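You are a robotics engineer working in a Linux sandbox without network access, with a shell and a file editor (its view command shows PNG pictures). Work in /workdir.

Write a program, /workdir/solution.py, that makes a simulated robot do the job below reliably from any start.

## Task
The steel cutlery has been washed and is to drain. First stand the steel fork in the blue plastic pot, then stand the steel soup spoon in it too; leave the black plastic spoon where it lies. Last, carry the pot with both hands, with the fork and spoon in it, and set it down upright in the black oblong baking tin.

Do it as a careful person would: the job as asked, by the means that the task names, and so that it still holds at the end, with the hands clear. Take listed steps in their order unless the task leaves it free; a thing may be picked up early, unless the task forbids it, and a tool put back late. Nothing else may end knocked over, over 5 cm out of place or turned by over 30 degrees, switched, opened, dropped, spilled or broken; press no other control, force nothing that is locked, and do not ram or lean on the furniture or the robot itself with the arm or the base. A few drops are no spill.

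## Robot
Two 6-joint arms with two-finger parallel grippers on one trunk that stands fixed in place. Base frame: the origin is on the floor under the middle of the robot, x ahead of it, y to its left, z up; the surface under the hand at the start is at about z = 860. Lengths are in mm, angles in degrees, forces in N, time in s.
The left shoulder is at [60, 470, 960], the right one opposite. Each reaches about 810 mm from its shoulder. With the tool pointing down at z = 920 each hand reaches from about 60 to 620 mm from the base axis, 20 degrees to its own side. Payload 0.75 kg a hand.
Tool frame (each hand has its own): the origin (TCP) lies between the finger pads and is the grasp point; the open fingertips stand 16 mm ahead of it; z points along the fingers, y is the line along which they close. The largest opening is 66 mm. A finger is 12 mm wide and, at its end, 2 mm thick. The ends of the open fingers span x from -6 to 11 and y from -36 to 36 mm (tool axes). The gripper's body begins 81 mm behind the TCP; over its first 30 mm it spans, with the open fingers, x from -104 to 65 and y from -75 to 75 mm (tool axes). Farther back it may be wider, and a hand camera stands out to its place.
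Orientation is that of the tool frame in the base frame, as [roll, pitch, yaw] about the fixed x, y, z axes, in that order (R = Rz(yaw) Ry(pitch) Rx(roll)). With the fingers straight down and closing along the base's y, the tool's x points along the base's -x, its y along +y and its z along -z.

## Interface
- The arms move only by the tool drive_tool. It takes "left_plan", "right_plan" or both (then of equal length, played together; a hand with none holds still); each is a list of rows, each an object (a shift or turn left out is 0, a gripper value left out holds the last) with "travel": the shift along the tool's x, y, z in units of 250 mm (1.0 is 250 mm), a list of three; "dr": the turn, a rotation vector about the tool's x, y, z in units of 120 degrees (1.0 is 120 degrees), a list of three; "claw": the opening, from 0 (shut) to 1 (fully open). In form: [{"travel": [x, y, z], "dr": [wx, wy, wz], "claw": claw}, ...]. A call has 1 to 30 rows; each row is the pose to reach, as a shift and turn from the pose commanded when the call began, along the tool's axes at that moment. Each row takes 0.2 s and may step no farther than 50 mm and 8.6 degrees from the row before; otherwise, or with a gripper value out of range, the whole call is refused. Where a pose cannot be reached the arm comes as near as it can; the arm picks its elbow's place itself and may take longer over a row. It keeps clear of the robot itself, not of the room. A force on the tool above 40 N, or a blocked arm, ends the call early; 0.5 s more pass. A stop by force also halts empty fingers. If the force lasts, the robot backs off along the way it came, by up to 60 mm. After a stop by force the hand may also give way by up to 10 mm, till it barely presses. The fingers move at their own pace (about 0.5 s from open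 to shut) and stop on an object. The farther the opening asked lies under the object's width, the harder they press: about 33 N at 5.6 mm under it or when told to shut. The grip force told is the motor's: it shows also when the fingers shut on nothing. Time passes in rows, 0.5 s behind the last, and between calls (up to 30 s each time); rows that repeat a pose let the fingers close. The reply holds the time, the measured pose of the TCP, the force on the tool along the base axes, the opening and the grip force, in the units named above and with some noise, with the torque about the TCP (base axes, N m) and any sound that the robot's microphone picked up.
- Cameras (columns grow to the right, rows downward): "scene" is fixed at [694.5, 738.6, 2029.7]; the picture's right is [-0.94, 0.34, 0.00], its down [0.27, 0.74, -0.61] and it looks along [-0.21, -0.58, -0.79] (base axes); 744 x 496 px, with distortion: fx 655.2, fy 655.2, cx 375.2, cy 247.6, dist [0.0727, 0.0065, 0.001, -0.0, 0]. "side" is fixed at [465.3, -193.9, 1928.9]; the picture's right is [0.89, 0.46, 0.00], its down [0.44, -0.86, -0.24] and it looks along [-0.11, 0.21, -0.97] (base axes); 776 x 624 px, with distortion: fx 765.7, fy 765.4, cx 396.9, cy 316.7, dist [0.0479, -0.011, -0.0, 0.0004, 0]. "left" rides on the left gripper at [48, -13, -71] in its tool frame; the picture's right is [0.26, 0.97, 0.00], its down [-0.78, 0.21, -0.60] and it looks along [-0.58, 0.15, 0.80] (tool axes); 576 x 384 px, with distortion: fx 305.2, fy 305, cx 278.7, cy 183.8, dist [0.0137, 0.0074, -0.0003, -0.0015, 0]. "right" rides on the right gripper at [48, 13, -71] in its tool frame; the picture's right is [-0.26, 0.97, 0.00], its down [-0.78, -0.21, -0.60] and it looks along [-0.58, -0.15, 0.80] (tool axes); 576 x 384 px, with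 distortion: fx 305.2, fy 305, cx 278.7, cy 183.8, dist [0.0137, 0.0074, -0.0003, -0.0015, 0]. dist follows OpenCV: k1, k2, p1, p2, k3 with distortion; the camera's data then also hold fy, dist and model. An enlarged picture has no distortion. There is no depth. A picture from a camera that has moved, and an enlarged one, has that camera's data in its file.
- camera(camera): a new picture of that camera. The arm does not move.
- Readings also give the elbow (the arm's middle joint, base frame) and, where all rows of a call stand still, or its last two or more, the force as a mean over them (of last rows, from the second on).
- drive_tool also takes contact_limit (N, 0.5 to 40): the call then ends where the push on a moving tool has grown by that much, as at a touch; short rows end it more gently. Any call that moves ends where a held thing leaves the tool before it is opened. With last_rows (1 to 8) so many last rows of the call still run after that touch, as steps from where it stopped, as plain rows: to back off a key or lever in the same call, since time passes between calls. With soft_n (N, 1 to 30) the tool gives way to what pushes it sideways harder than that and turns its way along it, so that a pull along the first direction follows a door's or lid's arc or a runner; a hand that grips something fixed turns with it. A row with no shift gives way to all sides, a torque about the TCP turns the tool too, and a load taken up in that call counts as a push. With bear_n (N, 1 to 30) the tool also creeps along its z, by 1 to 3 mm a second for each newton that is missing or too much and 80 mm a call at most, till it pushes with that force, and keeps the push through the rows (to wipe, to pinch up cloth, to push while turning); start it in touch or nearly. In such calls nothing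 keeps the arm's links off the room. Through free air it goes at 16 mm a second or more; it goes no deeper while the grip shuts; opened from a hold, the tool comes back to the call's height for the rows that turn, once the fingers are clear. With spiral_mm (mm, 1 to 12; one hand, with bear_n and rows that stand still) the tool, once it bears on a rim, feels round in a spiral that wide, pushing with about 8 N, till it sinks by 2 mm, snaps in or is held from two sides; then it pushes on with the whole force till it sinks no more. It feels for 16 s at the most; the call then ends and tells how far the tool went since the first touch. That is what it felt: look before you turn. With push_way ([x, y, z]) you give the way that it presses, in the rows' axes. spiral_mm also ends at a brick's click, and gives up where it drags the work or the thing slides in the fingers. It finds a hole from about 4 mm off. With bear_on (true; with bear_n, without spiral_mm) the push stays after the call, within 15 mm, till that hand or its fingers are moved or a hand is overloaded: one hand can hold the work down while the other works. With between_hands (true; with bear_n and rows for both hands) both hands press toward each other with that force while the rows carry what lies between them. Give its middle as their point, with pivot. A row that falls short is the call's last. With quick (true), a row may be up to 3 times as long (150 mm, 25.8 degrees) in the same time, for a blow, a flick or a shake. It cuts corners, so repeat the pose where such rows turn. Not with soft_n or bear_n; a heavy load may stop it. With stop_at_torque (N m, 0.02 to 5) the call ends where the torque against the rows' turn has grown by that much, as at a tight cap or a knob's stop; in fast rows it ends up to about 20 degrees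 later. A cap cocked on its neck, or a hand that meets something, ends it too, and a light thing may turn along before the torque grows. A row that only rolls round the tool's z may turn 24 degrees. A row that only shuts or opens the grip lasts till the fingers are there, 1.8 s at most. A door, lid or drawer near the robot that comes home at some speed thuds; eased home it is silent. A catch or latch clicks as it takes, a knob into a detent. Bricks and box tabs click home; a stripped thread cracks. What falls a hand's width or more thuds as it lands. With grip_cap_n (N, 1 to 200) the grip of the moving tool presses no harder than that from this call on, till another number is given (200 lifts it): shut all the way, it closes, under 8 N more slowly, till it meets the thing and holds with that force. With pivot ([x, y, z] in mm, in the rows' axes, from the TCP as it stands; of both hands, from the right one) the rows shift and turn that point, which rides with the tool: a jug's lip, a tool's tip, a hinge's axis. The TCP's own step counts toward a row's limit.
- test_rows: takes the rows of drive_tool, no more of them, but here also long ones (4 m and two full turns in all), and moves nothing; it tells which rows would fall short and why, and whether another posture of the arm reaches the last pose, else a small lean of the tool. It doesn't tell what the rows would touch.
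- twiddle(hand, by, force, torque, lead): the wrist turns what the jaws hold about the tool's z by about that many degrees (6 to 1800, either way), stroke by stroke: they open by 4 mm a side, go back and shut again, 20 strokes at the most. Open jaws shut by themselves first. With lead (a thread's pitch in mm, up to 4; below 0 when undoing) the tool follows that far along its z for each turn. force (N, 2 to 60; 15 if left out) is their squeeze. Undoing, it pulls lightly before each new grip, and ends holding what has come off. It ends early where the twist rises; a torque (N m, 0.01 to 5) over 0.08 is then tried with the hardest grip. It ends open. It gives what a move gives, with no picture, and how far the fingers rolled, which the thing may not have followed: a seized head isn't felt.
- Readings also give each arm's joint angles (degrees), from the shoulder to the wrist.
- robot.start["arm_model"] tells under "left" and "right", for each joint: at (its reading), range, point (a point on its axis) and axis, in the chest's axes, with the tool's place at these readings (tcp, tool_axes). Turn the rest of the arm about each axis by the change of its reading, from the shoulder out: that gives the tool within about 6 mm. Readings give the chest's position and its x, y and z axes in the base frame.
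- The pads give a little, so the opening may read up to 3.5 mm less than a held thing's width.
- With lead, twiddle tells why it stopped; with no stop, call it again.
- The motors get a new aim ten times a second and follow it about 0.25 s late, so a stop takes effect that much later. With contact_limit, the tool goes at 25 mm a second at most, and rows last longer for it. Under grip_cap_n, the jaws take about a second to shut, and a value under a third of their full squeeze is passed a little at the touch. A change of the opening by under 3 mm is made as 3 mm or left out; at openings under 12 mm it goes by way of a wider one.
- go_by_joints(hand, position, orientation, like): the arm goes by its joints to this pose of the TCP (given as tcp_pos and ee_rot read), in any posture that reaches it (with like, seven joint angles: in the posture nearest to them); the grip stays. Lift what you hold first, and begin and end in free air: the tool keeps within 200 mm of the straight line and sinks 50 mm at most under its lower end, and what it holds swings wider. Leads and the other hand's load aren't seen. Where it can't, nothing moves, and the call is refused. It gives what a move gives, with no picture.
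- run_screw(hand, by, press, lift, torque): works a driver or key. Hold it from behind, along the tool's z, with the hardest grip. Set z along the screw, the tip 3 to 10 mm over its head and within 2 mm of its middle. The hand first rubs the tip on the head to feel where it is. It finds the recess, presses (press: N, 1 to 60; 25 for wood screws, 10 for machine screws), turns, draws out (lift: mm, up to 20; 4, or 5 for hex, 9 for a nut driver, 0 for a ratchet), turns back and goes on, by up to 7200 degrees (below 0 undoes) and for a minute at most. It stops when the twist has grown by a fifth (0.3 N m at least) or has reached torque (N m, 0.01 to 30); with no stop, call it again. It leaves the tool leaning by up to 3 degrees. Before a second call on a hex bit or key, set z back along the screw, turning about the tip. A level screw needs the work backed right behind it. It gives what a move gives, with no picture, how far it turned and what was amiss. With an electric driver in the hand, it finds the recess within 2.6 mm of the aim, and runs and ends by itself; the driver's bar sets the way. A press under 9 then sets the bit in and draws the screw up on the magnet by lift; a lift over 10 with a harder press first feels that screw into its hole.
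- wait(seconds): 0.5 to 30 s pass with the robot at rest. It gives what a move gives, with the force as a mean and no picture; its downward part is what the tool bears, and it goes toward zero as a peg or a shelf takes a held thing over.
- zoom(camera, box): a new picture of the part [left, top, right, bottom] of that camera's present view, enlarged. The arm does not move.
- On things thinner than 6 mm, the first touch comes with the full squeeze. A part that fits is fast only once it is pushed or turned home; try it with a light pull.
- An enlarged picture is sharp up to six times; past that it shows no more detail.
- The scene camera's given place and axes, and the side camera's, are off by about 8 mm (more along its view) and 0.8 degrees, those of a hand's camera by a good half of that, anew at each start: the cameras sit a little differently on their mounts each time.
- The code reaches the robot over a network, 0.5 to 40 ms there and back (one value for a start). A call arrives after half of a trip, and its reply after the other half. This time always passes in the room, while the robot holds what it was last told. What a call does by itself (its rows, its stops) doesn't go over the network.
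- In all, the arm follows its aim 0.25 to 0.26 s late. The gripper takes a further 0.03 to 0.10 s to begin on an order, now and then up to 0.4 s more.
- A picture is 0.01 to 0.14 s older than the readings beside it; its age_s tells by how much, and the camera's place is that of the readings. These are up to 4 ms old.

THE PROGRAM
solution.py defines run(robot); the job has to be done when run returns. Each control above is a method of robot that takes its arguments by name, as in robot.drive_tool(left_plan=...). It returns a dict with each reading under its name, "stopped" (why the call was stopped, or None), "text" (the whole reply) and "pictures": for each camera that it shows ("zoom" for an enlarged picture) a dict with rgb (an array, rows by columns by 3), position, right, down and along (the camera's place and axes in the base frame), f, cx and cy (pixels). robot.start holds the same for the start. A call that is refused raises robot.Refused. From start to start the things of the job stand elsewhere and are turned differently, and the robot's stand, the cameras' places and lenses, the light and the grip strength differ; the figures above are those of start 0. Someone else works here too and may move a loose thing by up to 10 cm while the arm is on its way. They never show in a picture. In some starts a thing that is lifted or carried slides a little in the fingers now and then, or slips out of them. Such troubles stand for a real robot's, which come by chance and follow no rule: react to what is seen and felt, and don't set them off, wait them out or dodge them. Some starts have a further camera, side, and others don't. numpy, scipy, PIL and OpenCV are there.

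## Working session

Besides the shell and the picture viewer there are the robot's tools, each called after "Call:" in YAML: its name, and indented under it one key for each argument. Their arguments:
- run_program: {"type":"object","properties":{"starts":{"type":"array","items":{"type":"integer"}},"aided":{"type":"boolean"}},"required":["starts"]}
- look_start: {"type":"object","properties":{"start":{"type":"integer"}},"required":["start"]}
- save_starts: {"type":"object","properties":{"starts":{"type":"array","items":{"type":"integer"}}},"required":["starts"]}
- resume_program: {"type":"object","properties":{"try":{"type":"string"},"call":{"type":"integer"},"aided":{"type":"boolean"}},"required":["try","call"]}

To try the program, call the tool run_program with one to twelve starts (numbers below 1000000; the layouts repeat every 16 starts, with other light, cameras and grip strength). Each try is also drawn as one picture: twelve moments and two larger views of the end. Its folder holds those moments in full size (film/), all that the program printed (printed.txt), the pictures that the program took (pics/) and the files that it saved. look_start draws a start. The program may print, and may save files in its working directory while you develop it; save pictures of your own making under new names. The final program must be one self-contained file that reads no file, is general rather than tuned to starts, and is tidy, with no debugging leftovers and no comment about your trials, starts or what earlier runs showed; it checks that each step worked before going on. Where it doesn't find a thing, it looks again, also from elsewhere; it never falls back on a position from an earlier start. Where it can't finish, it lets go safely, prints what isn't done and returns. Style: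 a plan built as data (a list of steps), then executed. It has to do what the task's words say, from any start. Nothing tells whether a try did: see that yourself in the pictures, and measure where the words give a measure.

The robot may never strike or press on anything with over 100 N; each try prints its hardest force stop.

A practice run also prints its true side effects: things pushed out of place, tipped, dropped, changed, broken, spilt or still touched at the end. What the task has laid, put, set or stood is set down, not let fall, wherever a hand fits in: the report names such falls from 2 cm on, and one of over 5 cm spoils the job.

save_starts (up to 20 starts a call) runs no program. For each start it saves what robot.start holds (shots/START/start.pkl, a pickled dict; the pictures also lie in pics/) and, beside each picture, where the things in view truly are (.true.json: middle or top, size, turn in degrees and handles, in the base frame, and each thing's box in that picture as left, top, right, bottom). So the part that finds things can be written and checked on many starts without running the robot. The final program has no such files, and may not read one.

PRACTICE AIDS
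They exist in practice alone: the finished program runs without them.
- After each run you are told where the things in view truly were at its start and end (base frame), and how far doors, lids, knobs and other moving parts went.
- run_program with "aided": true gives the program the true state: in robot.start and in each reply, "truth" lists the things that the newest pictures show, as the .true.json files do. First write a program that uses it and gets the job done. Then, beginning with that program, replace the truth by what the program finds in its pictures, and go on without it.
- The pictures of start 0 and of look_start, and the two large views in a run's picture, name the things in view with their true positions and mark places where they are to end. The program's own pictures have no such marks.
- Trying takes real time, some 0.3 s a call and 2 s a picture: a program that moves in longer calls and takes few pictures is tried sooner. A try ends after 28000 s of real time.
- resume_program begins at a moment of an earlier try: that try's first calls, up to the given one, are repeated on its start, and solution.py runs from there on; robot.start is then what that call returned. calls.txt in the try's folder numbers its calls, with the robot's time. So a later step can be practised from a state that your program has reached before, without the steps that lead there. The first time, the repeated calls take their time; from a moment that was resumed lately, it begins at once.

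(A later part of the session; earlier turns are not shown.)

```bash
cd /workdir && ./build.sh && awk 'length>120' src/[a-d]_*.py; wc -l src/*.py; cat src/a_head.py
```

```text
1907 solution.py
  141 src/a_head.py
  425 src/b_vision.py
  347 src/c_arm.py
  912 src/d_job.py
   82 src/z_dev.py
   20 src/z_inj.py
 1927 total
"""Stand the steel fork and the steel soup spoon in the blue pot, then carry the pot
with both hands into the baking tin.

The fixed cameras tell roughly where things are.  Every touch is then aimed with the
hand's own camera, because only that shares the errors of the arm's readings.
Lengths are in mm, angles in degrees, forces in N.
"""
from collections import Counter
from copy import copy
from dataclasses import dataclass, field, replace
from itertools import compress, product
from typing import Callable

import cv2
import numpy as np
from scipy.fft import irfft2, rfft2
from scipy.optimize import least_squares
from scipy.spatial import ConvexHull, cKDTree
from scipy.spatial.transform import Rotation

COUNTER_Z = 860.0
WORK_AREA = (150.0, 780.0, -480.0, 520.0)      # x from, x to, y from, y to
HANDS = ("left", "right")
UP = np.array([0.0, 0.0, 1.0])

PIECE_LENGTH = 190.0
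PIECE_TOP = 5.0                                # a lying handle's upper face over the counter
POT_HEIGHT = 115.0
POT_FLOOR = 7.0
POT_PROFILE = ((0.0, 39.8), (23.0, 43.0), (46.0, 45.3), (69.0, 46.8), (92.0, 47.7), (115.0, 47.5))
POT_RADIUS = 48.0
TIN_HALF = np.array([147.5, 117.5])
TIN_HEIGHT = 35.0
FINGERTIP = 16.0                               # ahead of the TCP
FULL_GAP = 66.0


class Setback(Exception):
    """A step did not work out as planned; it may be tried again."""


# ---------------------------------------------------------------- geometry

def turn(*rotvec):
    return Rotation.from_rotvec(np.radians(rotvec)).as_matrix()


def turn_of(matrix):
    return np.degrees(Rotation.from_matrix(matrix).as_rotvec())


def level(heading):
    """The level unit vector with this heading."""
    return np.array([np.cos(np.radians(heading)), np.sin(np.radians(heading)), 0.0])


def heading_of(vector):
    return float(np.degrees(np.arctan2(vector[1], vector[0])))


def wrapped(angle):
    return (angle + 180.0) % 360.0 - 180.0


def norm(vector, axis=-1):
    return np.linalg.norm(vector, axis=axis)


@dataclass
class Pose:
    at: np.ndarray
    axes: np.ndarray = field(default_factory=lambda: np.eye(3))

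    def place(self, points):
        return np.asarray(points, float) @ self.axes.T + self.at

    def then(self, other):
        return Pose(self.place(other.at), self.axes @ other.axes)

    def inverse(self):
        return Pose(-self.at @ self.axes, self.axes.T)

    def shifted(self, shift):
        return Pose(self.at + shift, self.axes)

    def toward(self, other, share):
        swing = turn(*turn_of(other.axes @ self.axes.T) * share)
        return Pose(self.at + (other.at - self.at) * share, swing @ self.axes)

    @property
    def heading(self):
        return heading_of(self.axes[:, 0])

    @property
    def tilt(self):
        return float(np.degrees(np.arccos(np.clip(self.axes[2, 2], -1.0, 1.0))))


def on_counter(x, y, heading=0.0, height=0.0):
    return Pose(np.array([x, y, COUNTER_Z + height]), turn(0, 0, heading))


def ring(radius, height, count=36):
    angles = np.linspace(0, 2 * np.pi, count, endpoint=False)
    return np.stack([radius * np.cos(angles), radius * np.sin(angles), np.full(count, height)], 1)


def rounded_box(half, corner, height):
    circle = ring(corner, height, 24) @ turn(0, 0, 7.5).T
    return circle + np.sign(circle) * [*(half - corner), 0.0]


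def mirrored(side):
    """A closed flat outline, anticlockwise, from the half of it that has y > 0."""
    side = np.asarray(side, float)
    return np.pad(np.vstack([side * [1, -1], side[::-1]]), ((0, 0), (0, 1)))


def bowl(middle, length, width):
    angles = np.radians(np.linspace(168, 6, 14))
    return list(zip(middle + length * np.cos(angles), width * np.sin(angles)))


# A piece of cutlery has its origin at the end of its handle and its x toward its head.
NECK = 134.0
HANDLE = [(0, 5.0), (2.5, 7.3), (38, 7.3), (NECK, 3.2)]
OUTLINES = {
    "fork": mirrored(HANDLE + [(150.5, 12.3), (159, 12.3), (190, 11.3)]),
    "spoon": mirrored(HANDLE + bowl(162, 28, 19.2)),
}
PIECE_PARTS = {kind: (points[points[:, 0] <= NECK], points[points[:, 0] >= NECK]) for kind, points in OUTLINES.items()}
# The pot and the tin have their origin in the middle of their foot.
POT_BODY = np.vstack([ring(radius, height) for height, radius in POT_PROFILE])
TIN_BODY = np.vstack([rounded_box(TIN_HALF, 25.0, TIN_HEIGHT), rounded_box(TIN_HALF - 4, 21.0, 2.0)])
# Sections through a finger, from its tip back: x from, x to, y from and y to (both beyond the pad), z.
FINGER_SECTIONS = ((-2.2, 8.4, 0.0, 0.2, 16.0), (-12.5, 14.4, 2.7, 13.6, -14.0), (-27.0, 23.0, 6.4, 32.0, -55.0))


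def finger_body(side, gap):
    return np.array([(x, side * (0.518 * gap + y), z) for *spans, z in FINGER_SECTIONS
                     for x in spans[:2] for y in spans[2:]])
```

```bash
cd /workdir && cat src/b_vision.py
```

```text
# ---------------------------------------------------------------- vision

class View:
    """A picture together with the geometry of its camera."""

    def __init__(self, picture):
        self.rgb = np.asarray(picture["rgb"], np.float32)
        self.eye = np.array(picture["position"], float)
        self.axes = np.array([picture["right"], picture["down"], picture["along"]], float)
        self.focal = np.array([picture["f"], picture.get("fy", picture["f"])], float)
        self.middle = np.array([picture["cx"], picture["cy"]], float)
        self.dist = np.array(picture.get("dist", np.zeros(5)), float)
        self.clear = np.ones(self.rgb.shape[:2], np.float32)
        self.logs = np.log(cv2.GaussianBlur(self.rgb, (0, 0), 0.7) + 10.0)

    def project(self, points):
        local = (np.asarray(points, float) - self.eye) @ self.axes.T
        flat = np.clip(local[..., :2] / np.maximum(local[..., 2:], 1.0), -4.0, 4.0)
        x, y = flat[..., 0], flat[..., 1]
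        k1, k2, p1, p2, k3 = self.dist
        r2 = np.minimum(x * x + y * y, 2.0)
        gain = 1 + r2 * (k1 + r2 * (k2 + r2 * k3))
        bent = np.stack([x * gain + 2 * p1 * x * y + p2 * (r2 + 2 * x * x),
                         y * gain + 2 * p2 * x * y + p1 * (r2 + 2 * y * y)], -1)
        return bent * self.focal + self.middle

    def at_height(self, pixel, z):
        """Where the ray of a pixel meets the level plane at z."""
        flat = cv2.undistortPoints(np.array([[(pixel - self.middle) / self.focal]]), np.eye(3), self.dist)
        ray = np.append(flat.ravel(), 1.0) @ self.axes
        return self.eye + ray * (z - self.eye[2]) / ray[2]

    def scale_at(self, point):
        """Pixels to a millimetre at this point."""
        return self.focal[0] / max((point - self.eye) @ self.axes[2], 30.0)

    def silhouette(self, points):
        mask = np.zeros(self.clear.shape, np.uint8)
        cv2.fillConvexPoly(mask, cv2.convexHull(np.round(self.project(points)).astype(np.int32)), 1)
        return mask

    def hide(self, points, margin):
        """Leave out of account what a convex body covers, and so many pixels round it."""
        size = 2 * int(margin) + 1
        self.clear[cv2.dilate(self.silhouette(points), np.ones((size, size), np.uint8)) > 0] = 0.0

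    def without(self, bodies, margin):
        twin = copy(self)
        twin.clear = self.clear.copy()
        for points in bodies:
            twin.hide(points, margin)
        return twin


def sample(image, pixels):
    pixels = np.asarray(pixels, np.float32)
    return cv2.remap(image, pixels[..., 0], pixels[..., 1], cv2.INTER_LINEAR)


def is_blue(rgb):
    red, green, blue = np.moveaxis(rgb, -1, 0)
    return (blue > 1.45 * red + 12) & (green > 0.3 * blue) & (blue > 0.95 * green) & (blue > 40)


def is_orange(rgb):
    red, green, blue = np.moveaxis(rgb, -1, 0)
    return (red > 70) & (green < 0.84 * red) & (green > 0.42 * red) & (blue < 0.88 * green)


# How much an edge looks like that of a thing, from the logarithms of the colours on its two sides.

def pot_edge(inside, outside):
    step = inside - outside
    bluer = (step[..., 2] - step[..., 0]) * (outside[..., 2] - outside[..., 0] < 0.45)
    brighter = step[..., 2] * (outside[..., 2] < 4.35) * (inside[..., 2] - inside[..., 0] > 0.7)
    return np.maximum(bluer, brighter).clip(0.0) * (inside[..., 2] > inside[..., 0] - 0.05)


def dark_edge(inside, outside):
    return np.clip(outside.max(-1) - inside.max(-1), 0.0, None) * (inside.max(-1) < 4.95)


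def steel_edge(inside, outside):
    step = inside - outside
    paler = (step[..., 1] - step[..., 0]) * (outside[..., 0] > 4.2)
    on_orange = outside[..., 0] - outside[..., 1] > 0.14
    return np.maximum(4.0 * paler, 0.4 * norm(step) * ~on_orange)


def any_edge(inside, outside):
    return 1.5 * norm(inside - outside)


def border_points(view, pose, corners, count):
    """Points spread along a closed outline, in the thing's axes, each with a second one a little on."""
    ends = np.roll(corners, -1, 0)
    lengths = np.sqrt(norm(view.project(pose.place(ends)) - view.project(pose.place(corners)))
                      * norm(ends - corners))
    reached = np.cumsum(lengths)
    marks = (np.arange(count) + 0.5) / count * reached[-1]
    edge = np.searchsorted(reached, marks)
    along = (ends - corners)[edge]
    points = ends[edge] - along * ((reached[edge] - marks) / lengths[edge])[:, None]
    return points, points + along / norm(along)[:, None] * 0.1


def body_border(body, count=160):
    def border(view, pose):
        return border_points(view, pose, body[ConvexHull(view.project(pose.place(body))).vertices], count)
    return border


def piece_border(kind):
    def border(view, pose):
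        corners = OUTLINES[kind]
        if (view.eye - pose.at) @ pose.axes[:, 2] > 0:
            corners = corners[::-1]
        return border_points(view, pose, corners, 220)
    return border


def edge_profiles(view, pose, border, edge, reach):
    """The strength of the edge at each pixel step across a thing's border."""
    points, onward = border(view, pose)
    pixels = view.project(pose.place(points))
    along = view.project(pose.place(onward)) - pixels
    outward = along[:, ::-1] * [1, -1] / (norm(along)[:, None] + 1e-9)
    steps = np.arange(-reach - 2, reach + 3)
    lines = pixels[:, None] + steps[:, None] * outward[:, None]
    colours, clear = sample(view.logs, lines), sample(view.clear, lines) > 0.99
    strength = edge(colours[:, :-4], colours[:, 4:]) + edge(colours[:, 1:-3], colours[:, 3:-1])
    clear = clear[:, :-4] & clear[:, 4:]
    return points, pixels, outward, strength * clear, clear[:, reach]


@dataclass
class Fit:
    pose: Pose
    points: np.ndarray   # along the border, in the thing's axes
    clear: np.ndarray    # whether each is in clear view
    edges: np.ndarray    # how strong an edge the picture has there; 0 for none

    @property
    def seen(self):
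        return self.clear.sum() / max(len(self.clear), 1)

    @property
    def support(self):
        return np.count_nonzero(self.edges[self.clear]) / max(self.clear.sum(), 1)

    @property
    def contrast(self):
        return self.edges[self.clear].clip(0.0, 2.5).sum() / max(self.clear.sum(), 1)

    def part(self, chosen):
        return Fit(self.pose, self.points[chosen], self.clear[chosen], self.edges[chosen])

    def good(self, seen=0.35, support=0.6):
        return self.seen >= seen and self.support >= support


def best_of(fits, **least):
    """The pose of the best supported fit that is good, or None."""
    fit = max((fit for fit in fits if fit.good(**least)), key=lambda fit: fit.support ** 3 * fit.seen, default=None)
    return fit and fit.pose


def fit_outline(view, guess, border, edge, spread, reaches, pivot=(0.0, 0.0, 0.0)):
    """Fit a thing's border to the edges in a picture.

    spread: how far it may be from the guess, along and about its own axes at the pivot.
    reaches: how far to seek the edges in each round, in mm.
    """
    spread, pivot = np.array(spread, float), np.array(pivot, float)

    def posed(change):
        swing = turn(*change[3:] * spread[3:])
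        return guess.then(Pose(pivot + change[:3] * spread[:3] - swing @ pivot, swing))

    change = np.zeros(6)
    scale = view.scale_at(guess.place(pivot))
    for reach_mm in reaches:
        reach = max(int(round(reach_mm * scale)), 3)
        points, pixels, outward, strength, clear = edge_profiles(view, posed(change), border, edge, reach)
        steps = np.arange(-reach, reach + 1)
        best = np.argmax(strength / (1 + (steps / reach) ** 2), 1)
        edges = strength[np.arange(len(best)), best]
        found = edges > 0.3
        if found.sum() < 12:
            return Fit(guess, points, clear, 0.0 * edges)
        weights = strength[found] ** 2 * (np.abs(np.arange(len(steps)) - best[found, None]) <= 1)
        targets = pixels[found] + outward[found] * (weights @ steps / weights.sum(1))[:, None]

        def misses(change):
            gaps = view.project(posed(change).place(points[found])) - targets
            return (gaps * outward[found]).sum(1)

        def costs(change, slack=max(reach / 4, 1.0)):
            miss = misses(change) / slack
            return np.append(0.8 * np.sign(miss) * np.sqrt(np.log1p(miss * miss)), change)

        change = least_squares(costs, change, max_nfev=15).x
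    met = found.copy()
    met[found] = np.abs(misses(change)) < max(1.6, 0.9 * scale)
    return Fit(posed(change), points, clear, edges * met)


class Overhead:
    """What a view shows of a level plane, as a map with x down its rows and y along its columns."""

    def __init__(self, view, area, height, pitch):
        self.corner, self.pitch, self.height = np.array(area[::2]), pitch, height
        x, y = np.meshgrid(np.arange(*area[:2], pitch), np.arange(*area[2:], pitch), indexing="ij")
        pixels = view.project(np.stack([x, y, np.full_like(x, COUNTER_Z + height)], -1))
        self.rgb = sample(cv2.GaussianBlur(view.rgb, (0, 0), 0.7), pixels)
        self.clear = (sample(view.clear, pixels) > 0.99) & ~is_blue(self.rgb)

    def classes(self):
        """Maps of what is steel and of what is black: 1 where it is, -1 where it isn't, 0 where unknown."""
        logs = np.log(self.rgb + 8.0)
        tones = np.dstack([logs[..., 1] - logs[..., 0], logs[..., 1]])
        bare = counter = is_orange(self.rgb) & self.clear
        if counter.sum() < 100:
            return np.zeros(bare.shape, np.float32), np.zeros(bare.shape, np.float32)
        for width in (25.0, 12.0, 8.0):
            weight = bare.astype(np.float32)[..., None]
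            total = cv2.GaussianBlur(np.dstack([tones * weight, weight]), (0, 0), width / self.pitch)
            usual = (total[..., :2] + 1e-3 * np.median(tones[counter], 0)) / (total[..., 2:] + 1e-3)
            paler, brighter = np.moveaxis(tones - usual, -1, 0)
            bare = counter & (paler < 0.04)
        dark = np.clip((-0.62 - brighter) / 0.25, 0.0, 1.0)
        steel = np.clip((paler - 0.03) / 0.05, 0.0, 1.0) * (1 - dark)
        return tuple(((2 * share - 1) * self.clear).astype(np.float32) for share in (steel, dark))

    def room_at(self, points):
        """How far the bare counter reaches round each point."""
        bare = (is_orange(self.rgb) & (np.maximum(*self.classes()) < 0)).astype(np.uint8)
        room = cv2.distanceTransform(cv2.morphologyEx(bare, cv2.MORPH_CLOSE, np.ones((3, 3))), cv2.DIST_L2, 3)
        return self.pitch * sample(room, (np.array(points)[..., :2] - self.corner)[..., ::-1] / self.pitch)

    def search(self, evidence, outline, band, headings, keep=3):
        """The best places of a flat outline: evidence in a band within it and none in a band around."""
        middle = (outline.max(0) + outline.min(0)) / 2
        half = int((norm(outline - middle).max() + band) / self.pitch) + 2
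        shape = [cv2.getOptimalDFTSize(size + half + 1) for size in np.maximum(evidence.shape, half)]
        spectrum = rfft2(evidence, shape)
        best = np.full(evidence.shape, -1.0, np.float32)
        best_heading = np.zeros(evidence.shape, np.float32)
        for heading in headings:
            corners = ((outline - middle) @ turn(0, 0, heading).T)[:, 1::-1] / self.pitch + half
            inside = np.zeros((2 * half + 1,) * 2, np.uint8)
            cv2.fillPoly(inside, [np.round(corners * 16).astype(np.int32)], 1, shift=4)
            within, around = (part * (cv2.distanceTransform(part, cv2.DIST_L2, 3) * self.pitch < band)
                              for part in (inside, 1 - inside))
            kernel = (within / within.sum() - around / around.sum()).astype(np.float32) / 2
            score = irfft2(spectrum * rfft2(kernel[::-1, ::-1], shape), shape)
            score = score[half:half + best.shape[0], half:half + best.shape[1]]
            best_heading[score > best] = heading
            best = np.maximum(best, score)
        places = []
        for _ in range(keep):
            cell = np.unravel_index(best.argmax(), best.shape)
            centre = on_counter(*self.corner + np.array(cell) * self.pitch, best_heading[cell], self.height)
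            places.append((float(best[cell]), centre.then(Pose(-middle * [1, 1, 0]))))
            cv2.circle(best, (int(cell[1]), int(cell[0])), int(45 / self.pitch), -1.0, -1)
        return places


def area_round(point, half):
    return point[0] - half, point[0] + half, point[1] - half, point[1] + half


def middle_of(piece):
    return piece.place([PIECE_LENGTH / 2, 0, 0])


def reversed_piece(piece):
    return piece.then(Pose(np.array([PIECE_LENGTH, 0.0, 0.0]), turn(0, 0, 180)))


def spot_pot(view, area=WORK_AREA):
    """Roughly where the pot stands: the blue patch over the counter that is nearest to its size."""
    mask = cv2.morphologyEx((is_blue(view.rgb) * view.clear).astype(np.uint8), cv2.MORPH_CLOSE,
                            np.ones((7, 7), np.uint8))
    count, _, stats, centres = cv2.connectedComponentsWithStats(mask)
    places = []
    for size, centre in zip(stats[1:, cv2.CC_STAT_AREA], centres[1:]):
        x, y, _ = view.at_height(centre, COUNTER_Z + 0.58 * POT_HEIGHT)
        if size > 80 and area[0] < x < area[1] and area[2] < y < area[3]:
            pot = on_counter(x, y)
            share = size / max((view.silhouette(pot.place(POT_BODY)) * view.clear).sum(), 1)
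            places.append((min(share, 1 / share), pot))
    share, pot = max(places, key=lambda place: place[0], default=(0.0, None))
    return pot if share > 0.3 else None


def fit_pot(view, guess, spread=(30, 30, 0.3, 0.1, 0.1, 0.01), reaches=(20, 12, 6, 3, 2)):
    return fit_outline(view, guess, body_border(POT_BODY), pot_edge, spread, reaches, (0, 0, POT_HEIGHT / 2))


def find_pot(view, support):
    """The pot, if it stands upright."""
    guess = spot_pot(view)
    return guess and best_of([fit_pot(view, guess)], seen=0.4, support=support)


def blueness(view, pots):
    """For each pose of the pot, by how many pixels the blue outweighs the rest within its outline."""
    worth = (2.0 * is_blue(view.rgb) - 1.0) * view.clear
    return np.array([worth[view.silhouette(pot.place(POT_BODY)) > 0].sum() for pot in pots])


def pot_near(view, guess):
    """The pot as a hand camera shows it near a guess, though the fingers hide much of it; or None."""
    for pitch in (14.0, 5.0):
        shifts = pitch * np.array(list(product(range(-3, 4), range(-3, 4), [0])))
        guess = guess.shifted(shifts[np.argmax(blueness(view, map(guess.shifted, shifts)) - norm(shifts))])
    fits = [fit_pot(view, guess.shifted(UP * z), (12, 12, 10, 3, 3, 0.01), (9, 5, 3, 2, 1.5)) for z in (0, -10, 10)]
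    return best_of(fits, seen=0.15, support=0.6)


def pot_by_rim(view, guess):
    """The pot from a short arc of its rim, as a hand sees it from just over its mouth; or None."""
    fits = [fit_pot(view, guess.shifted([x, y, 0.0]), (10, 10, 4, 1, 1, 0.01), (14, 8, 4, 2))
            for x, y in ((0, 0), *product((-12, 12), repeat=2))]
    pots = [fit.pose for fit in fits if fit.good(0.06, 0.85)]
    return min(pots, key=lambda pot: norm(pot.at - guess.at), default=None)


def pot_mismatch(view, pot):
    """The share of the pixels in and just around a pot's expected outline that gainsay it."""
    inner, outer, near = (view.silhouette(pot.place(POT_BODY * [scale, scale, 1.0])) * view.clear > 0
                          for scale in (0.72, 1.28, 2.0))
    warm = view.rgb[..., 0] > view.rgb[..., 2] + 25
    wrong = (inner & warm).sum() + (near & ~outer & is_blue(view.rgb)).sum()
    return wrong / (inner.sum() + 400.0)


def new_over_rim(before, after, pot):
    """The area that has changed between two views of a fixed camera, where handles stand out of the pot."""
    crown = after.silhouette(pot.place(np.vstack([ring(POT_RADIUS, POT_HEIGHT), ring(85.0, 180.0)])))
    changed = (np.abs(after.logs - before.logs).max(-1) > 0.25).astype(np.uint8)
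    changed = cv2.morphologyEx(changed, cv2.MORPH_OPEN, np.ones((2, 2), np.uint8))
    return (changed * crown * before.clear * after.clear).sum() / after.scale_at(pot.place(UP * POT_HEIGHT)) ** 2


def grounded(view, pose, height=0.0):
    """A fitted pose brought back to the counter, from which a camera's error along its view has taken it."""
    x, y, _ = view.at_height(view.project(pose.at), COUNTER_Z + height)
    return on_counter(x, y, pose.heading, height)


def fit_tin(view, guess, reaches=(14, 8, 4, 3)):
    fit = fit_outline(view, guess, body_border(TIN_BODY, 240), dark_edge, (20, 20, 4, 0.5, 0.5, 6), reaches)
    return replace(fit, pose=grounded(view, fit.pose))


def find_tin(view):
    """The tin, by its black rim on the counter."""
    overhead = Overhead(view, (WORK_AREA[0], WORK_AREA[1] + 80, *WORK_AREA[2:]), 0.7 * TIN_HEIGHT, 3.0)
    bright = overhead.rgb.max(-1)
    counter = is_orange(overhead.rgb) & (bright > 0.6 * np.percentile(bright, 80))
    evidence = np.where(counter, -1.0, bright < 0.45 * np.percentile(bright, 80)) * overhead.clear
    places = overhead.search(evidence.astype(np.float32), rounded_box(TIN_HALF, 25.0, 0.0), 14.0, range(0, 180, 3))
    fits = [fit_tin(view, on_counter(tin.at[0] + x, tin.at[1] + y, tin.heading)) for score, tin in places
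            for x, y in product((0, -18, 18), repeat=2) if score > max(0.2, 0.7 * places[0][0])]
    fit = max((fit for fit in fits if fit.good(0.35, 0.7)), key=lambda fit: fit.contrast, default=None)
    return fit and fit.pose


def piece_places(view, kind, area, pitch=1.5):
    """The places that look most like this piece of steel cutlery, best first."""
    overhead = Overhead(view, area, PIECE_TOP, pitch)
    places = overhead.search(overhead.classes()[0], OUTLINES[kind], 9.0, range(0, 360, 3), keep=5)
    return [piece for score, piece in places if score > 0.25]


def fit_piece(view, kind, guess, spread=(15, 15, 6, 2, 2, 8), reaches=(8, 4, 2, 1.5, 1.5), pivot=(60, 0, 0)):
    return fit_outline(view, guess, piece_border(kind), steel_edge, spread, reaches, pivot)


def is_steel(view, piece):
    """Whether a piece's handle is too bright, against the counter beside it, to be of black plastic."""
    pixels = view.project(piece.place([np.linspace([8, y, 0], [110, y, 0], 30) for y in (0, -15, 15)]))
    clear = (sample(view.clear, pixels) > 0.99).all(0)
    middle, *sides = sample(view.logs, pixels)[:, clear, :2].mean(-1)
    return clear.sum() >= 8 and np.median(middle - np.mean(sides, 0)) > -0.68


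def recognise(view, kind, guess, rivals):
    """Fit a piece near the guess, either way round; None unless it plainly is this piece and none of its rivals."""
    def fitted(name):
        fits = [fit_piece(view, name, pose.then(Pose(np.array([x, 0.0, 0.0]))))
                for pose, x in product((guess, reversed_piece(guess)), (0.0, -10.0, 10.0))]
        return max(fits, key=lambda fit: fit.support)

    fit = fitted(kind)
    handle, end = (fit.part(fit.points[:, 0] < length) for length in (NECK, 3.0))
    plain = fit.good(0.5, 0.77) and handle.good(0.5, 0.9) and (end.seen < 0.5 or end.support > 0.5)
    if plain and is_steel(view, fit.pose) and all(fitted(rival).support < fit.support - 0.04 for rival in rivals):
        return fit.pose
    return None


def clutter_beside(view, piece):
    """Points of other things that lie beside a piece's handle, in the piece's axes."""
    overhead = Overhead(view, area_round(piece.place([50, 0, 0]), 90.0), PIECE_TOP, 1.5)
    covered = cv2.morphologyEx((np.maximum(*overhead.classes()) > 0).astype(np.uint8), cv2.MORPH_OPEN,
                               np.ones((3, 3), np.uint8))
    points = overhead.corner + np.argwhere(covered) * overhead.pitch
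    points = (points - piece.at[:2]) @ turn(0, 0, piece.heading)[:2, :2]
    return points[np.abs(points[:, 1]) > 12.0]


def fit_fingers(view, tool, gap):
    """Where the tool is by the look of its fingertips."""
    def border(view, pose):
        parts = [body_border(finger_body(side, gap)[:8], 240)(view, pose) for side in (-1, 1)]
        points, onward = (np.vstack(part) for part in zip(*parts))
        return points[points[:, 2] > -10], onward[points[:, 2] > -10]

    fits = [fit_outline(view, tool.then(Pose(np.array([x, 0.0, z]))), border, dark_edge, (6, 4, 7, 0.3, 0.3, 0.4),
                        (8, 4, 2, 1, 1), (0, 0, FINGERTIP)) for x, z in ((0, 0), *product((-4, 4), (-7, 7)))]
    return max(fits, key=lambda fit: fit.support)
```

```bash
cd /workdir && cat src/c_arm.py; cat src/z_dev.py
```

```text
# ---------------------------------------------------------------- arms

def box_points(*spans, pitch=14.0):
    grids = [np.linspace(low, high, int(np.ceil((high - low) / pitch)) + 1) for low, high in spans]
    return np.array(list(product(*grids)))


# The hand without its fingers, in tool axes: rail, carriage, motor, housing and camera.
HAND_BODY = np.vstack([
    box_points((-22, 22), (-76, 76), (-102, -76)),
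    box_points((-36, 33), (-40, 40), (-104, -90)),
    box_points((-38, 28), (-28, 28), (-200, -104), pitch=22),
    box_points((-116, -36), (-24, 24), (-142, -103), pitch=18),
    box_points((22, 66), (-23, 23), (-96, -68)),
])
LINK_RADIUS = 48.0
TOUCH_STEP = 1.6
TOUCH_FORCE = 11.0
STIFFNESS = np.array([2.8, 5.0, 6.0, 1.5, 2.5, 1.0])       # N m for a degree, shoulder to wrist


def hand_points(gap):
    fingers = [finger_body(side, gap).reshape(-1, 4, 3) for side in (-1, 1)]
    return np.vstack([HAND_BODY] + [np.linspace(a, b, 6).reshape(-1, 3)
                                    for finger in fingers for a, b in zip(finger, finger[1:])])


def about(axis, angle):
    c, s = np.cos(np.radians(angle)), np.sin(np.radians(angle))
    if axis == "z":
        return np.array([[c, -s, 0], [s, c, 0], [0, 0, 1]])
    return np.array([[c, 0, s], [0, 1, 0], [-s, 0, c]])


def pointing(heading, pitch=0.0):
    """Tool axes with the fingers down and -x toward the heading, then swung toward it by pitch."""
    return about("z", heading) @ about("y", 180.0 - pitch)


class Arm:
    """One arm's kinematics, and what was last asked of it."""

    def __init__(self, hand, start):
        model = start["arm_model"][hand]
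        chest = Pose(np.array(start["chest position"]), np.array(start["chest axes"]).T)
        shoulder, elbow, wrist, tcp = chest.place([model["point"][i] for i in (1, 3, 5)] + [model["tcp"]])
        self.hand, self.side = hand, 1.0 if hand == "right" else -1.0
        self.shoulder = shoulder
        self.upper, self.fore, self.tool = norm(elbow - shoulder), norm(wrist - elbow), norm(tcp - wrist)
        ahead = (elbow - shoulder) @ level(self.side * model["at"][0])
        self.crank = np.degrees(np.arctan2(ahead, (elbow - shoulder)[2])) - model["at"][1]
        self.limits = np.delete(np.array(model["range"]), 2, 0)
        self.read(start)
        self.forget_aim()

    def read(self, reply):
        axes = Rotation.from_euler("xyz", reply[self.hand + "_ee_rot"], degrees=True).as_matrix()
        self.pose = Pose(np.array(reply[self.hand + "_tcp_pos"], float), axes)
        self.joints = np.delete(np.array(reply[self.hand + "_joint angles"], float), 2)
        self.gap = reply[self.hand + "_finger_gap"]
        self.force = np.array(reply[self.hand + "_contact_force"], float)

    def forget_aim(self):
        """After a stop the robot holds the arm where it is, against gravity alone."""
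        self.aim, self.sense, self.push = self.joints, np.zeros(6), np.zeros(3)
        self.command = self.command_for(self.joints)

    def skeleton(self, joints):
        """The elbow, the wrist and the tool's pose."""
        waist = about("z", self.side * joints[0])
        elbow = self.shoulder + waist @ about("y", joints[1] + self.crank)[:, 2] * self.upper
        axes = waist @ about("y", joints[1] + joints[2])
        wrist = elbow + axes[:, 2] * self.fore
        axes = axes @ about("z", self.side * joints[3]) @ about("y", joints[4]) @ about("z", self.side * joints[5])
        return elbow, wrist, Pose(wrist + axes[:, 2] * self.tool, axes)

    def forward(self, joints):
        return self.skeleton(joints)[2]

    def stretch(self, pose):
        return norm(pose.at - pose.axes[:, 2] * self.tool - self.shoulder)

    def inverse(self, pose):
        """The joint angles for a pose, elbow up and wrist bent forward; None where out of reach."""
        way = pose.at - pose.axes[:, 2] * self.tool - self.shoulder
        far = norm(way)
        if not 90.0 < far < self.upper + self.fore - 4.0:
            return None
        slope = np.arccos(way[2] / far)
        upper = slope - np.arccos((self.upper ** 2 + far ** 2 - self.fore ** 2) / (2 * self.upper * far))
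        fore = slope + np.arccos((self.fore ** 2 + far ** 2 - self.upper ** 2) / (2 * self.fore * far))
        waist, upper, fore = heading_of(way), np.degrees(upper) - self.crank, np.degrees(fore)
        rest = (about("z", waist) @ about("y", fore)).T @ pose.axes
        roll, bend, spin = np.degrees([np.arctan2(rest[1, 2], rest[0, 2]), np.arccos(np.clip(rest[2, 2], -1, 1)),
                                       np.arctan2(rest[2, 1], -rest[2, 0])])
        return np.array([self.side * waist, upper, fore - upper, self.side * roll, bend, self.side * spin])

    def leeway(self, poses):
        """The fewest degrees that the joints keep from their limits and from a straight wrist."""
        joints = [self.inverse(pose) for pose in poses]
        if any(each is None for each in joints) or np.abs(np.diff(joints, axis=0)).max(initial=0) > 90:
            return -90.0
        joints = np.array(joints)
        return min((joints - self.limits[:, 0]).min(), (self.limits[:, 1] - joints).min(), joints[:, 4].min() - 7)

    def lag(self, joints):
        """How far the joints rest from their command: sag by gravity, and friction against the last motion."""
        upper, fore = np.radians([joints[1] + self.crank, joints[1] + joints[2]])
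        outward = self.forward(joints).axes[:, 2] @ level(self.side * joints[0])
        load = np.sin(upper) + 0.6 * np.sin(fore) + 0.1 * outward
        sag = np.array([0.0, 0.17 + 1.03 * load, 0.4, 0.0, 0.06, 0.0])
        friction = np.array([0.14, 0.52 + 0.52 * load, 0.37, 0.14, 0.22, 0.1])
        return sag - 0.92 * friction * self.sense

    def command_for(self, joints):
        """The pose to command so that the arm comes to these joint angles, pressing with self.push."""
        self.sense = np.clip(self.sense + (joints - self.aim) / 0.06, -1.0, 1.0)
        self.aim = joints
        offset = -self.lag(joints)
        if self.push.any():
            at = self.forward(joints).at
            levers = np.array([self.forward(joints + step).at - at for step in np.eye(6) * 0.1]) / np.radians(100.0)
            offset += levers @ self.push / STIFFNESS
        return self.forward(np.clip(joints + offset, *self.limits.T))

    def line(self, goal, step):
        """Joint angles along the straight way from the present aim to a pose."""
        begin = self.forward(self.aim)
        count = int(max(norm(goal.at - begin.at) / step, norm(turn_of(goal.axes @ begin.axes.T)) / 5.0)) + 1
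        path = [self.inverse(begin.toward(goal, share)) for share in np.linspace(0, 1, count + 1)[1:]]
        if any(joints is None for joints in path) or np.abs(np.diff([self.aim, *path], axis=0)).max() > 60:
            raise Setback(f"the {self.hand} hand cannot reach that far")
        return path

    def links(self, joints):
        elbow, wrist, _ = self.skeleton(joints)
        return np.vstack([np.linspace(self.shoulder, elbow, 8)[3:], np.linspace(elbow, wrist, 10)])

    def bodies(self):
        """Convex bodies that cover the arm and its hand as they are now."""
        elbow, wrist, _ = self.skeleton(self.joints)
        disc = ring(LINK_RADIUS, 0.0, 8)
        links = [np.vstack([begin + disc, end + disc]) for begin, end in ((self.shoulder, elbow), (elbow, wrist))]
        fingers = [finger_body(side, self.gap) for side in (-1, 1)]
        return links + [self.pose.place(part) for part in (HAND_BODY, *fingers)]


@dataclass
class Room:
    """What is known to stand in the hands' way."""
    pot: Pose = None
    tin: Pose = None
    standing: dict = field(default_factory=dict)           # kind of piece: the heading of its lean

    def moved(self, motion):
        return replace(self, pot=self.pot and motion.then(self.pot), tin=self.tin and motion.then(self.tin))

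    def clearance(self, points):
        gaps = [np.full(len(points), 200.0)]
        if self.pot is not None:
            local = points - self.pot.at
            gaps.append(outside(norm(local[:, :2]) - POT_RADIUS, local[:, 2] - POT_HEIGHT))
            for heading in self.standing.values():
                handle = np.linspace(level(heading) * 40 + UP * POT_HEIGHT, level(heading) * 72 + UP * 178, 5)
                gaps.append(norm(local[:, None] - handle).min(1) - 22.0)
        if self.tin is not None:
            local = self.tin.inverse().place(points)
            gaps.append(outside(*(np.abs(local[:, :2]) - TIN_HALF).T, local[:, 2] - TIN_HEIGHT))
        return np.min(gaps, 0)


def outside(*excesses):
    """The signed distance from a solid, from how far a point lies beyond each of its bounds."""
    excesses = np.stack(excesses, -1)
    return norm(np.maximum(excesses, 0.0)) + np.minimum(excesses.max(-1), 0.0)


class Rig:
    """The robot's two arms and its cameras."""

    def __init__(self, robot):
        self.robot = robot
        self.arms = {hand: Arm(hand, robot.start) for hand in HANDS}
        self.fixed_cameras = [name for name in ("scene", "side") if name in robot.start["pictures"]]
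        self.wide = {name: View(robot.start["pictures"][name]) for name in self.fixed_cameras}
        self.mount_errors = {hand: [] for hand in HANDS}
        for hand, arm in self.arms.items():
            self.hand_view(arm, robot.start["pictures"][hand])

    def other(self, arm):
        return self.arms["left" if arm.hand == "right" else "right"]

    def drive(self, paths, claw=None, hold=1):
        """Play joint paths, one to an arm, together."""
        count = max(len(path) for path in paths.values())
        commands = {}
        for arm, path in paths.items():
            path = np.array([arm.aim, *path])
            marks = np.linspace(0, len(path) - 1, count + 1)
            path = np.array([np.interp(marks, np.arange(len(path)), column) for column in path.T]).T
            first = path[0] + np.clip(path[1] - path[0], -0.13, 0.13)      # takes up the friction
            commands[arm] = [arm.command] + [arm.command_for(joints) for joints in (first, *path[1:])]
        rows = []
        for index in range(count + 1):
            steps = [poses[index].inverse().then(poses[index + 1]) for poses in commands.values()]
            parts = int(max(max(norm(step.at) / 45.0, norm(turn_of(step.axes)) / 8.0) for step in steps)) + 1
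            rows += [{arm: poses[index].toward(poses[index + 1], (part + 1) / parts) for arm, poses in commands.items()}
                     for part in range(parts)]
        rows += rows[-1:] * hold
        for begin in range(0, len(rows), 30):
            self.send(rows[begin:begin + 30], {} if claw is None else {"claw": claw})

    def send(self, rows, fingers):
        plans = {}
        for arm in rows[0]:
            steps = [arm.command.inverse().then(row[arm]) for row in rows]
            plans[arm.hand + "_plan"] = [{"travel": (step.at / 250.0).tolist(),
                                          "dr": (turn_of(step.axes) / 120.0).tolist(), **fingers} for step in steps]
        reply = self.robot.drive_tool(**plans)
        for arm in self.arms.values():
            arm.read(reply)
        for arm, pose in rows[-1].items():
            arm.command = pose
            if reply["stopped"]:
                arm.forget_aim()
        if reply["stopped"]:
            raise Setback(reply["stopped"])

    def move(self, goals, step=25.0, **options):
        """Go straight to a pose with each of these arms."""
        self.drive({arm: arm.line(goal, step) for arm, goal in goals.items()}, **options)

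    def settle(self, goals, step=15.0, within=2.0, **options):
        """Go straight to the poses, and make up for what the readings show to be missing."""
        self.move(goals, step, **options)
        for _ in range(2):
            misses = {arm: goal.at - arm.pose.at for arm, goal in goals.items()}
            if max(norm(miss) for miss in misses.values()) < within:
                break
            self.move({arm: arm.forward(arm.aim).shifted(np.clip(miss, -6, 6)) for arm, miss in misses.items()})

    def grip(self, arms, claw):
        self.drive({arm: [arm.aim] for arm in arms}, claw=claw, hold=5)

    def lower_to_touch(self, arms, farthest):
        """Go down in small steps till the readings no longer follow, or the force rises; tells whether they did."""
        heights, forces = [np.mean([arm.pose.at[2] for arm in arms])], []
        for _ in range(int(farthest / TOUCH_STEP)):
            self.move({arm: arm.forward(arm.aim).shifted(-TOUCH_STEP * UP) for arm in arms}, hold=0)
            heights.append(np.mean([arm.pose.at[2] for arm in arms]))
            forces.append(np.mean([arm.force[2] for arm in arms]))
            stalled = len(heights) > 3 and heights[-4] - heights[-1] < TOUCH_STEP
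            if stalled or forces[-1] > np.median(forces[:3]) + TOUCH_FORCE:
                return True
        return False

    def hover(self, arm, height):
        """Lift off what the hand touches and come down again till it reads this much above it."""
        goal = arm.pose.at[2] + height
        self.move({arm: arm.forward(arm.aim).shifted((height + 9.0) * UP)}, step=5.0, hold=0)
        for _ in range(10):
            above = arm.pose.at[2] - goal
            if above < 0.3:
                break
            self.move({arm: arm.forward(arm.aim).shifted(-min(0.6 * above + 0.2, 3.0) * UP)}, hold=0)

    def rise(self, arm, height, **options):
        """Go straight up to this height, or as near to it as the joints allow."""
        here = arm.forward(arm.aim)
        poses = [here.shifted(UP * lift) for lift in np.arange(height - here.at[2], 0.0, -15.0)]
        goal = next((pose for pose in poses if arm.leeway([pose]) > 3.0 and arm.stretch(pose) < 580.0), None)
        if goal is not None:
            self.move({arm: goal}, **options)

    def path_clearance(self, arm, path, room, load=()):
        """The least distance of the arm, its hand and its load from the room and from the other arm."""
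        other = self.other(arm)
        bodies = ((cKDTree(other.forward(other.aim).place(hand_points(FULL_GAP))), 10.0),
                  (cKDTree(other.links(other.aim)), LINK_RADIUS + 10.0))
        shape = np.vstack([hand_points(arm.gap), *load])
        hand = np.vstack([arm.forward(joints).place(shape) for joints in path])
        links = np.vstack([arm.links(joints) for joints in path])
        gaps = []
        for points, radius in ((hand, 0.0), (links, LINK_RADIUS)):
            gaps += [room.clearance(points).min() - radius, points[:, 2].min() - COUNTER_Z - radius]
            gaps += [tree.query(points, distance_upper_bound=200.0)[0].min() - girth - radius for tree, girth in bodies]
        return min(gaps)

    def route(self, arm, begin, end, room, load=()):
        """A path through joint space, arched as high as it needs to be, and its clearance."""
        span = np.abs(end - begin)
        count = int(max(span[:3].max() / 3.0, span[3:].sum() / 7.0, 3))
        shares = (1 - np.cos(np.linspace(0, np.pi, int(1.3 * count) + 1)))[:, None] / 2
        wanted = min(self.path_clearance(arm, [begin, end], room, load) - 3.0, 40.0)
        routes = []
        for arch in (0.0, 8.0, 16.0, 26.0):
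            path = begin + (end - begin) * shares - arch * np.sqrt(np.sin(np.pi * shares).clip(0)) * np.eye(6)[1]
            path = np.clip(path, *(arm.limits + [2.0, -2.0]).T)
            routes.append((self.path_clearance(arm, path[::2], room, load), path[1:]))
            if routes[-1][0] >= wanted:
                break
        return max(routes, key=lambda route: route[0])

    def travel(self, arm, goal, room, load=(), **options):
        """Go through free air to a pose, however the wrist has to turn for it."""
        end = arm.inverse(goal)
        if end is None:
            raise Setback(f"the {arm.hand} hand cannot reach that far")
        clearance, path = self.route(arm, arm.aim, end, room, load)
        if clearance < min(8.0, self.path_clearance(arm, [arm.aim], room, load) - 3.0):
            raise Setback(f"no clear way for the {arm.hand} hand")
        self.drive({arm: path}, **options)

    def anchor(self, arm):
        """Give the present command again as an absolute pose, so that no error stays in the relative ones."""
        angles = Rotation.from_matrix(arm.command.axes).as_euler("xyz", degrees=True)
        arm.read(self.robot.go_by_joints(hand=arm.hand, position=arm.command.at.tolist(), orientation=angles.tolist(),
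                                         like=np.insert(arm.aim, 2, 0.0).tolist()))

    def look(self, camera):
        picture = self.robot.camera(camera=camera)["pictures"][camera]
        if camera in HANDS:
            return self.hand_view(self.arms[camera], picture)
        return View(picture).without([body for arm in self.arms.values() for body in arm.bodies()], 6)

    def look_closely(self, camera, points):
        """An enlarged picture of these points from a fixed camera; None if they are out of its view."""
        wide = self.wide[camera]
        pixels, size = wide.project(points), wide.clear.shape[::-1]
        low, high = np.clip([pixels.min(0), pixels.max(0)], 0, size).astype(int)
        if (high - low).min() < 20:
            return None
        return View(self.robot.zoom(camera=camera, box=[*low.tolist(), *high.tolist()])["pictures"]["zoom"])

    def hand_view(self, arm, picture):
        """A hand camera's view, set right by where it shows the fingertips, with the fingers left out."""
        view, errors = View(picture), self.mount_errors[arm.hand]
        if arm.gap > 30.0 and len(errors) < 5:
            fit = fit_fingers(view, arm.pose, arm.gap)
            if fit.good(0.9, 0.93):
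                errors.append(arm.pose.inverse().then(fit.pose).place([0, 0, FINGERTIP]) - [0, 0, FINGERTIP])
        if errors:
            view.eye -= arm.pose.axes @ np.median(errors, 0)
        for side in (-1, 1):
            view.hide(arm.pose.place(finger_body(side, arm.gap)), 6 if errors else 16)
        return view


# ================================================================ DEV ONLY
import pickle as _pickle, traceback as _tb, sys as _sys
np.set_printoptions(precision=1, suppress=True, linewidth=200)
_real_run = run
_N = [0]
_LOG = open('trace.txt', 'w')
_print = print
def print(*a, **k):
    k.pop('file', None); _print(*a, file=_LOG, flush=True, **k)
    t = ' '.join(str(x) for x in a)
    if t.startswith(('Could not', 'Not done', 'The pot stands', 'STOP', 'SOUND', 'RESULT', 'Traceback')): _print(f'[{_N[0]}]', t[:1500] if t.startswith('Trace') else t[:230])
def _fmt(v):
    if isinstance(v, Pose): return f"<{v.at} h{v.heading:.0f} t{v.tilt:.1f}>"
    if isinstance(v, Fit): return f"Fit({_fmt(v.pose)} seen {v.seen:.2f} sup {v.support:.2f})"
    if isinstance(v, Grasp): return f"Grasp({v.arm.hand} s{v.along} a{v.pitch})"
    if isinstance(v, Arm): return v.hand
    if isinstance(v, dict): return '{' + ', '.join(f"{_fmt(k)}: {_fmt(x)}" for k, x in v.items()) + '}'
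    if isinstance(v, (tuple, list)): return '(' + ', '.join(_fmt(x) for x in v) + ')'
    if isinstance(v, float): return f"{v:.2f}"
    return str(v)[:60]
def _trace(name):
    f = globals()[name]
    def g(*a, **k):
        if name == 'best_of': a = (list(a[0]),) + a[1:]
        r = f(*a, **k)
        extra = ''
        if name == 'best_of':
            extra = _sys._getframe(1).f_code.co_name + ' ' + ' '.join(f"{x.seen:.2f}/{x.support:.2f}" for x in a[0])
        print(f"   [{_N[0]}] {name} {extra} {[x for x in a if isinstance(x, str)]} -> {_fmt(r)}")
        return r
    globals()[name] = g
for _n in ('best_of', 'recognise', 'survey', 'choose_grasp', 'choose_headings', 'pot_mismatch', 'pot_lookout', 'pot_by_rim', 'find_pot', 'new_over_rim'): _trace(_n)
_send = Rig.send
def _send2(self, rows, *a):
    try: _send(self, rows, *a)
    finally:
        f = _sys._getframe(2)
        names = []
        while f and f.f_code.co_name != 'attempt': names.append(f.f_code.co_name); f = f.f_back
        for arm in rows[0]:
            r = self.robot.last; aim = arm.forward(arm.aim)
            print(f"[{_N[0]}] t={r['time']} {'<'.join(names[:3])} {arm.hand[0]} n={len(rows)} p={arm.pose.at} d={arm.pose.at - aim.at} dR={turn_of(arm.pose.axes @ aim.axes.T)} F={r[arm.hand + '_contact_force']} gap={arm.gap} g={r[arm.hand + '_gripper_force']}" + (' ' + str(r.get('sound')) if r.get('sound') else ''))
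Rig.send = _send2
_steady = steady_pot
def steady_pot(job):
    c = job.carry; before = {a: p.at.copy() for a, p in c.aims.items()}
    _steady(job)
    print(f"   [{_N[0]}] steady meant={c.pot.at} h{c.pot.heading:.0f} force {c.above:.1f} slid {c.slid:.1f} trims", [(p.at - before[a]) @ c.pot.axes.T for a, p in c.aims.items()])
_attempt = attempt
def attempt(job, says, act, *a):
    print('==', says); _attempt(job, says, act, *a)
class _Proxy:
    def __init__(s, robot): s.r = robot; s.start = robot.start; s.Refused = robot.Refused; s.log = []; s.last = robot.start; s.truth = {}
    def __getattr__(s, name):
        def call(**k):
            _N[0] += 1
            try: r = getattr(s.r, name)(**k)
            except s.Refused as e:
                s.log.append((name, k, str(e))); raise
            s.log.append((name, k, r)); s.last = r
            if r.get('stopped'): print('STOP', r['text'][:400].replace('\n', ' | '))
            if 'heard' in r['text'] or 'sound' in r['text']: print('SOUND', [l for l in r['text'].split('\n') if 'heard' in l or 'sound' in l])
            if name in ('camera', 'zoom'):
                for t in r.get('truth') or []:
                    if t['name'] not in ('fork', 'soup spoon', 'salad spoon', 'cutlery pot', 'pie tin'): continue
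                    v = (t.get('centre'), t.get('yaw'), t.get('tilt'))
                    if s.truth.get(t['name']) != v:
                        s.truth[t['name']] = v; print(f"      TRUTH [{_N[0]}] {t['name']} {v} {t.get('foot_top_z')}")
            return r
        return call
def run(robot):
    p = _Proxy(robot)
    try: _real_run(p)
    except Exception: print(_tb.format_exc())
    if getattr(robot, 'replay', False) is not True:
        import io
        def slim(r):
            if not isinstance(r, dict) or not r.get('pictures'): return r
            return {**r, 'pictures': {c: {**q, 'rgb': cv2.imencode('.png', np.asarray(q['rgb']))[1] if False else None} for c, q in r['pictures'].items()}}
        _pickle.dump((slim(p.start), [(n, k, slim(r)) for n, k, r in p.log]), open('log.pkl', 'wb'))
```

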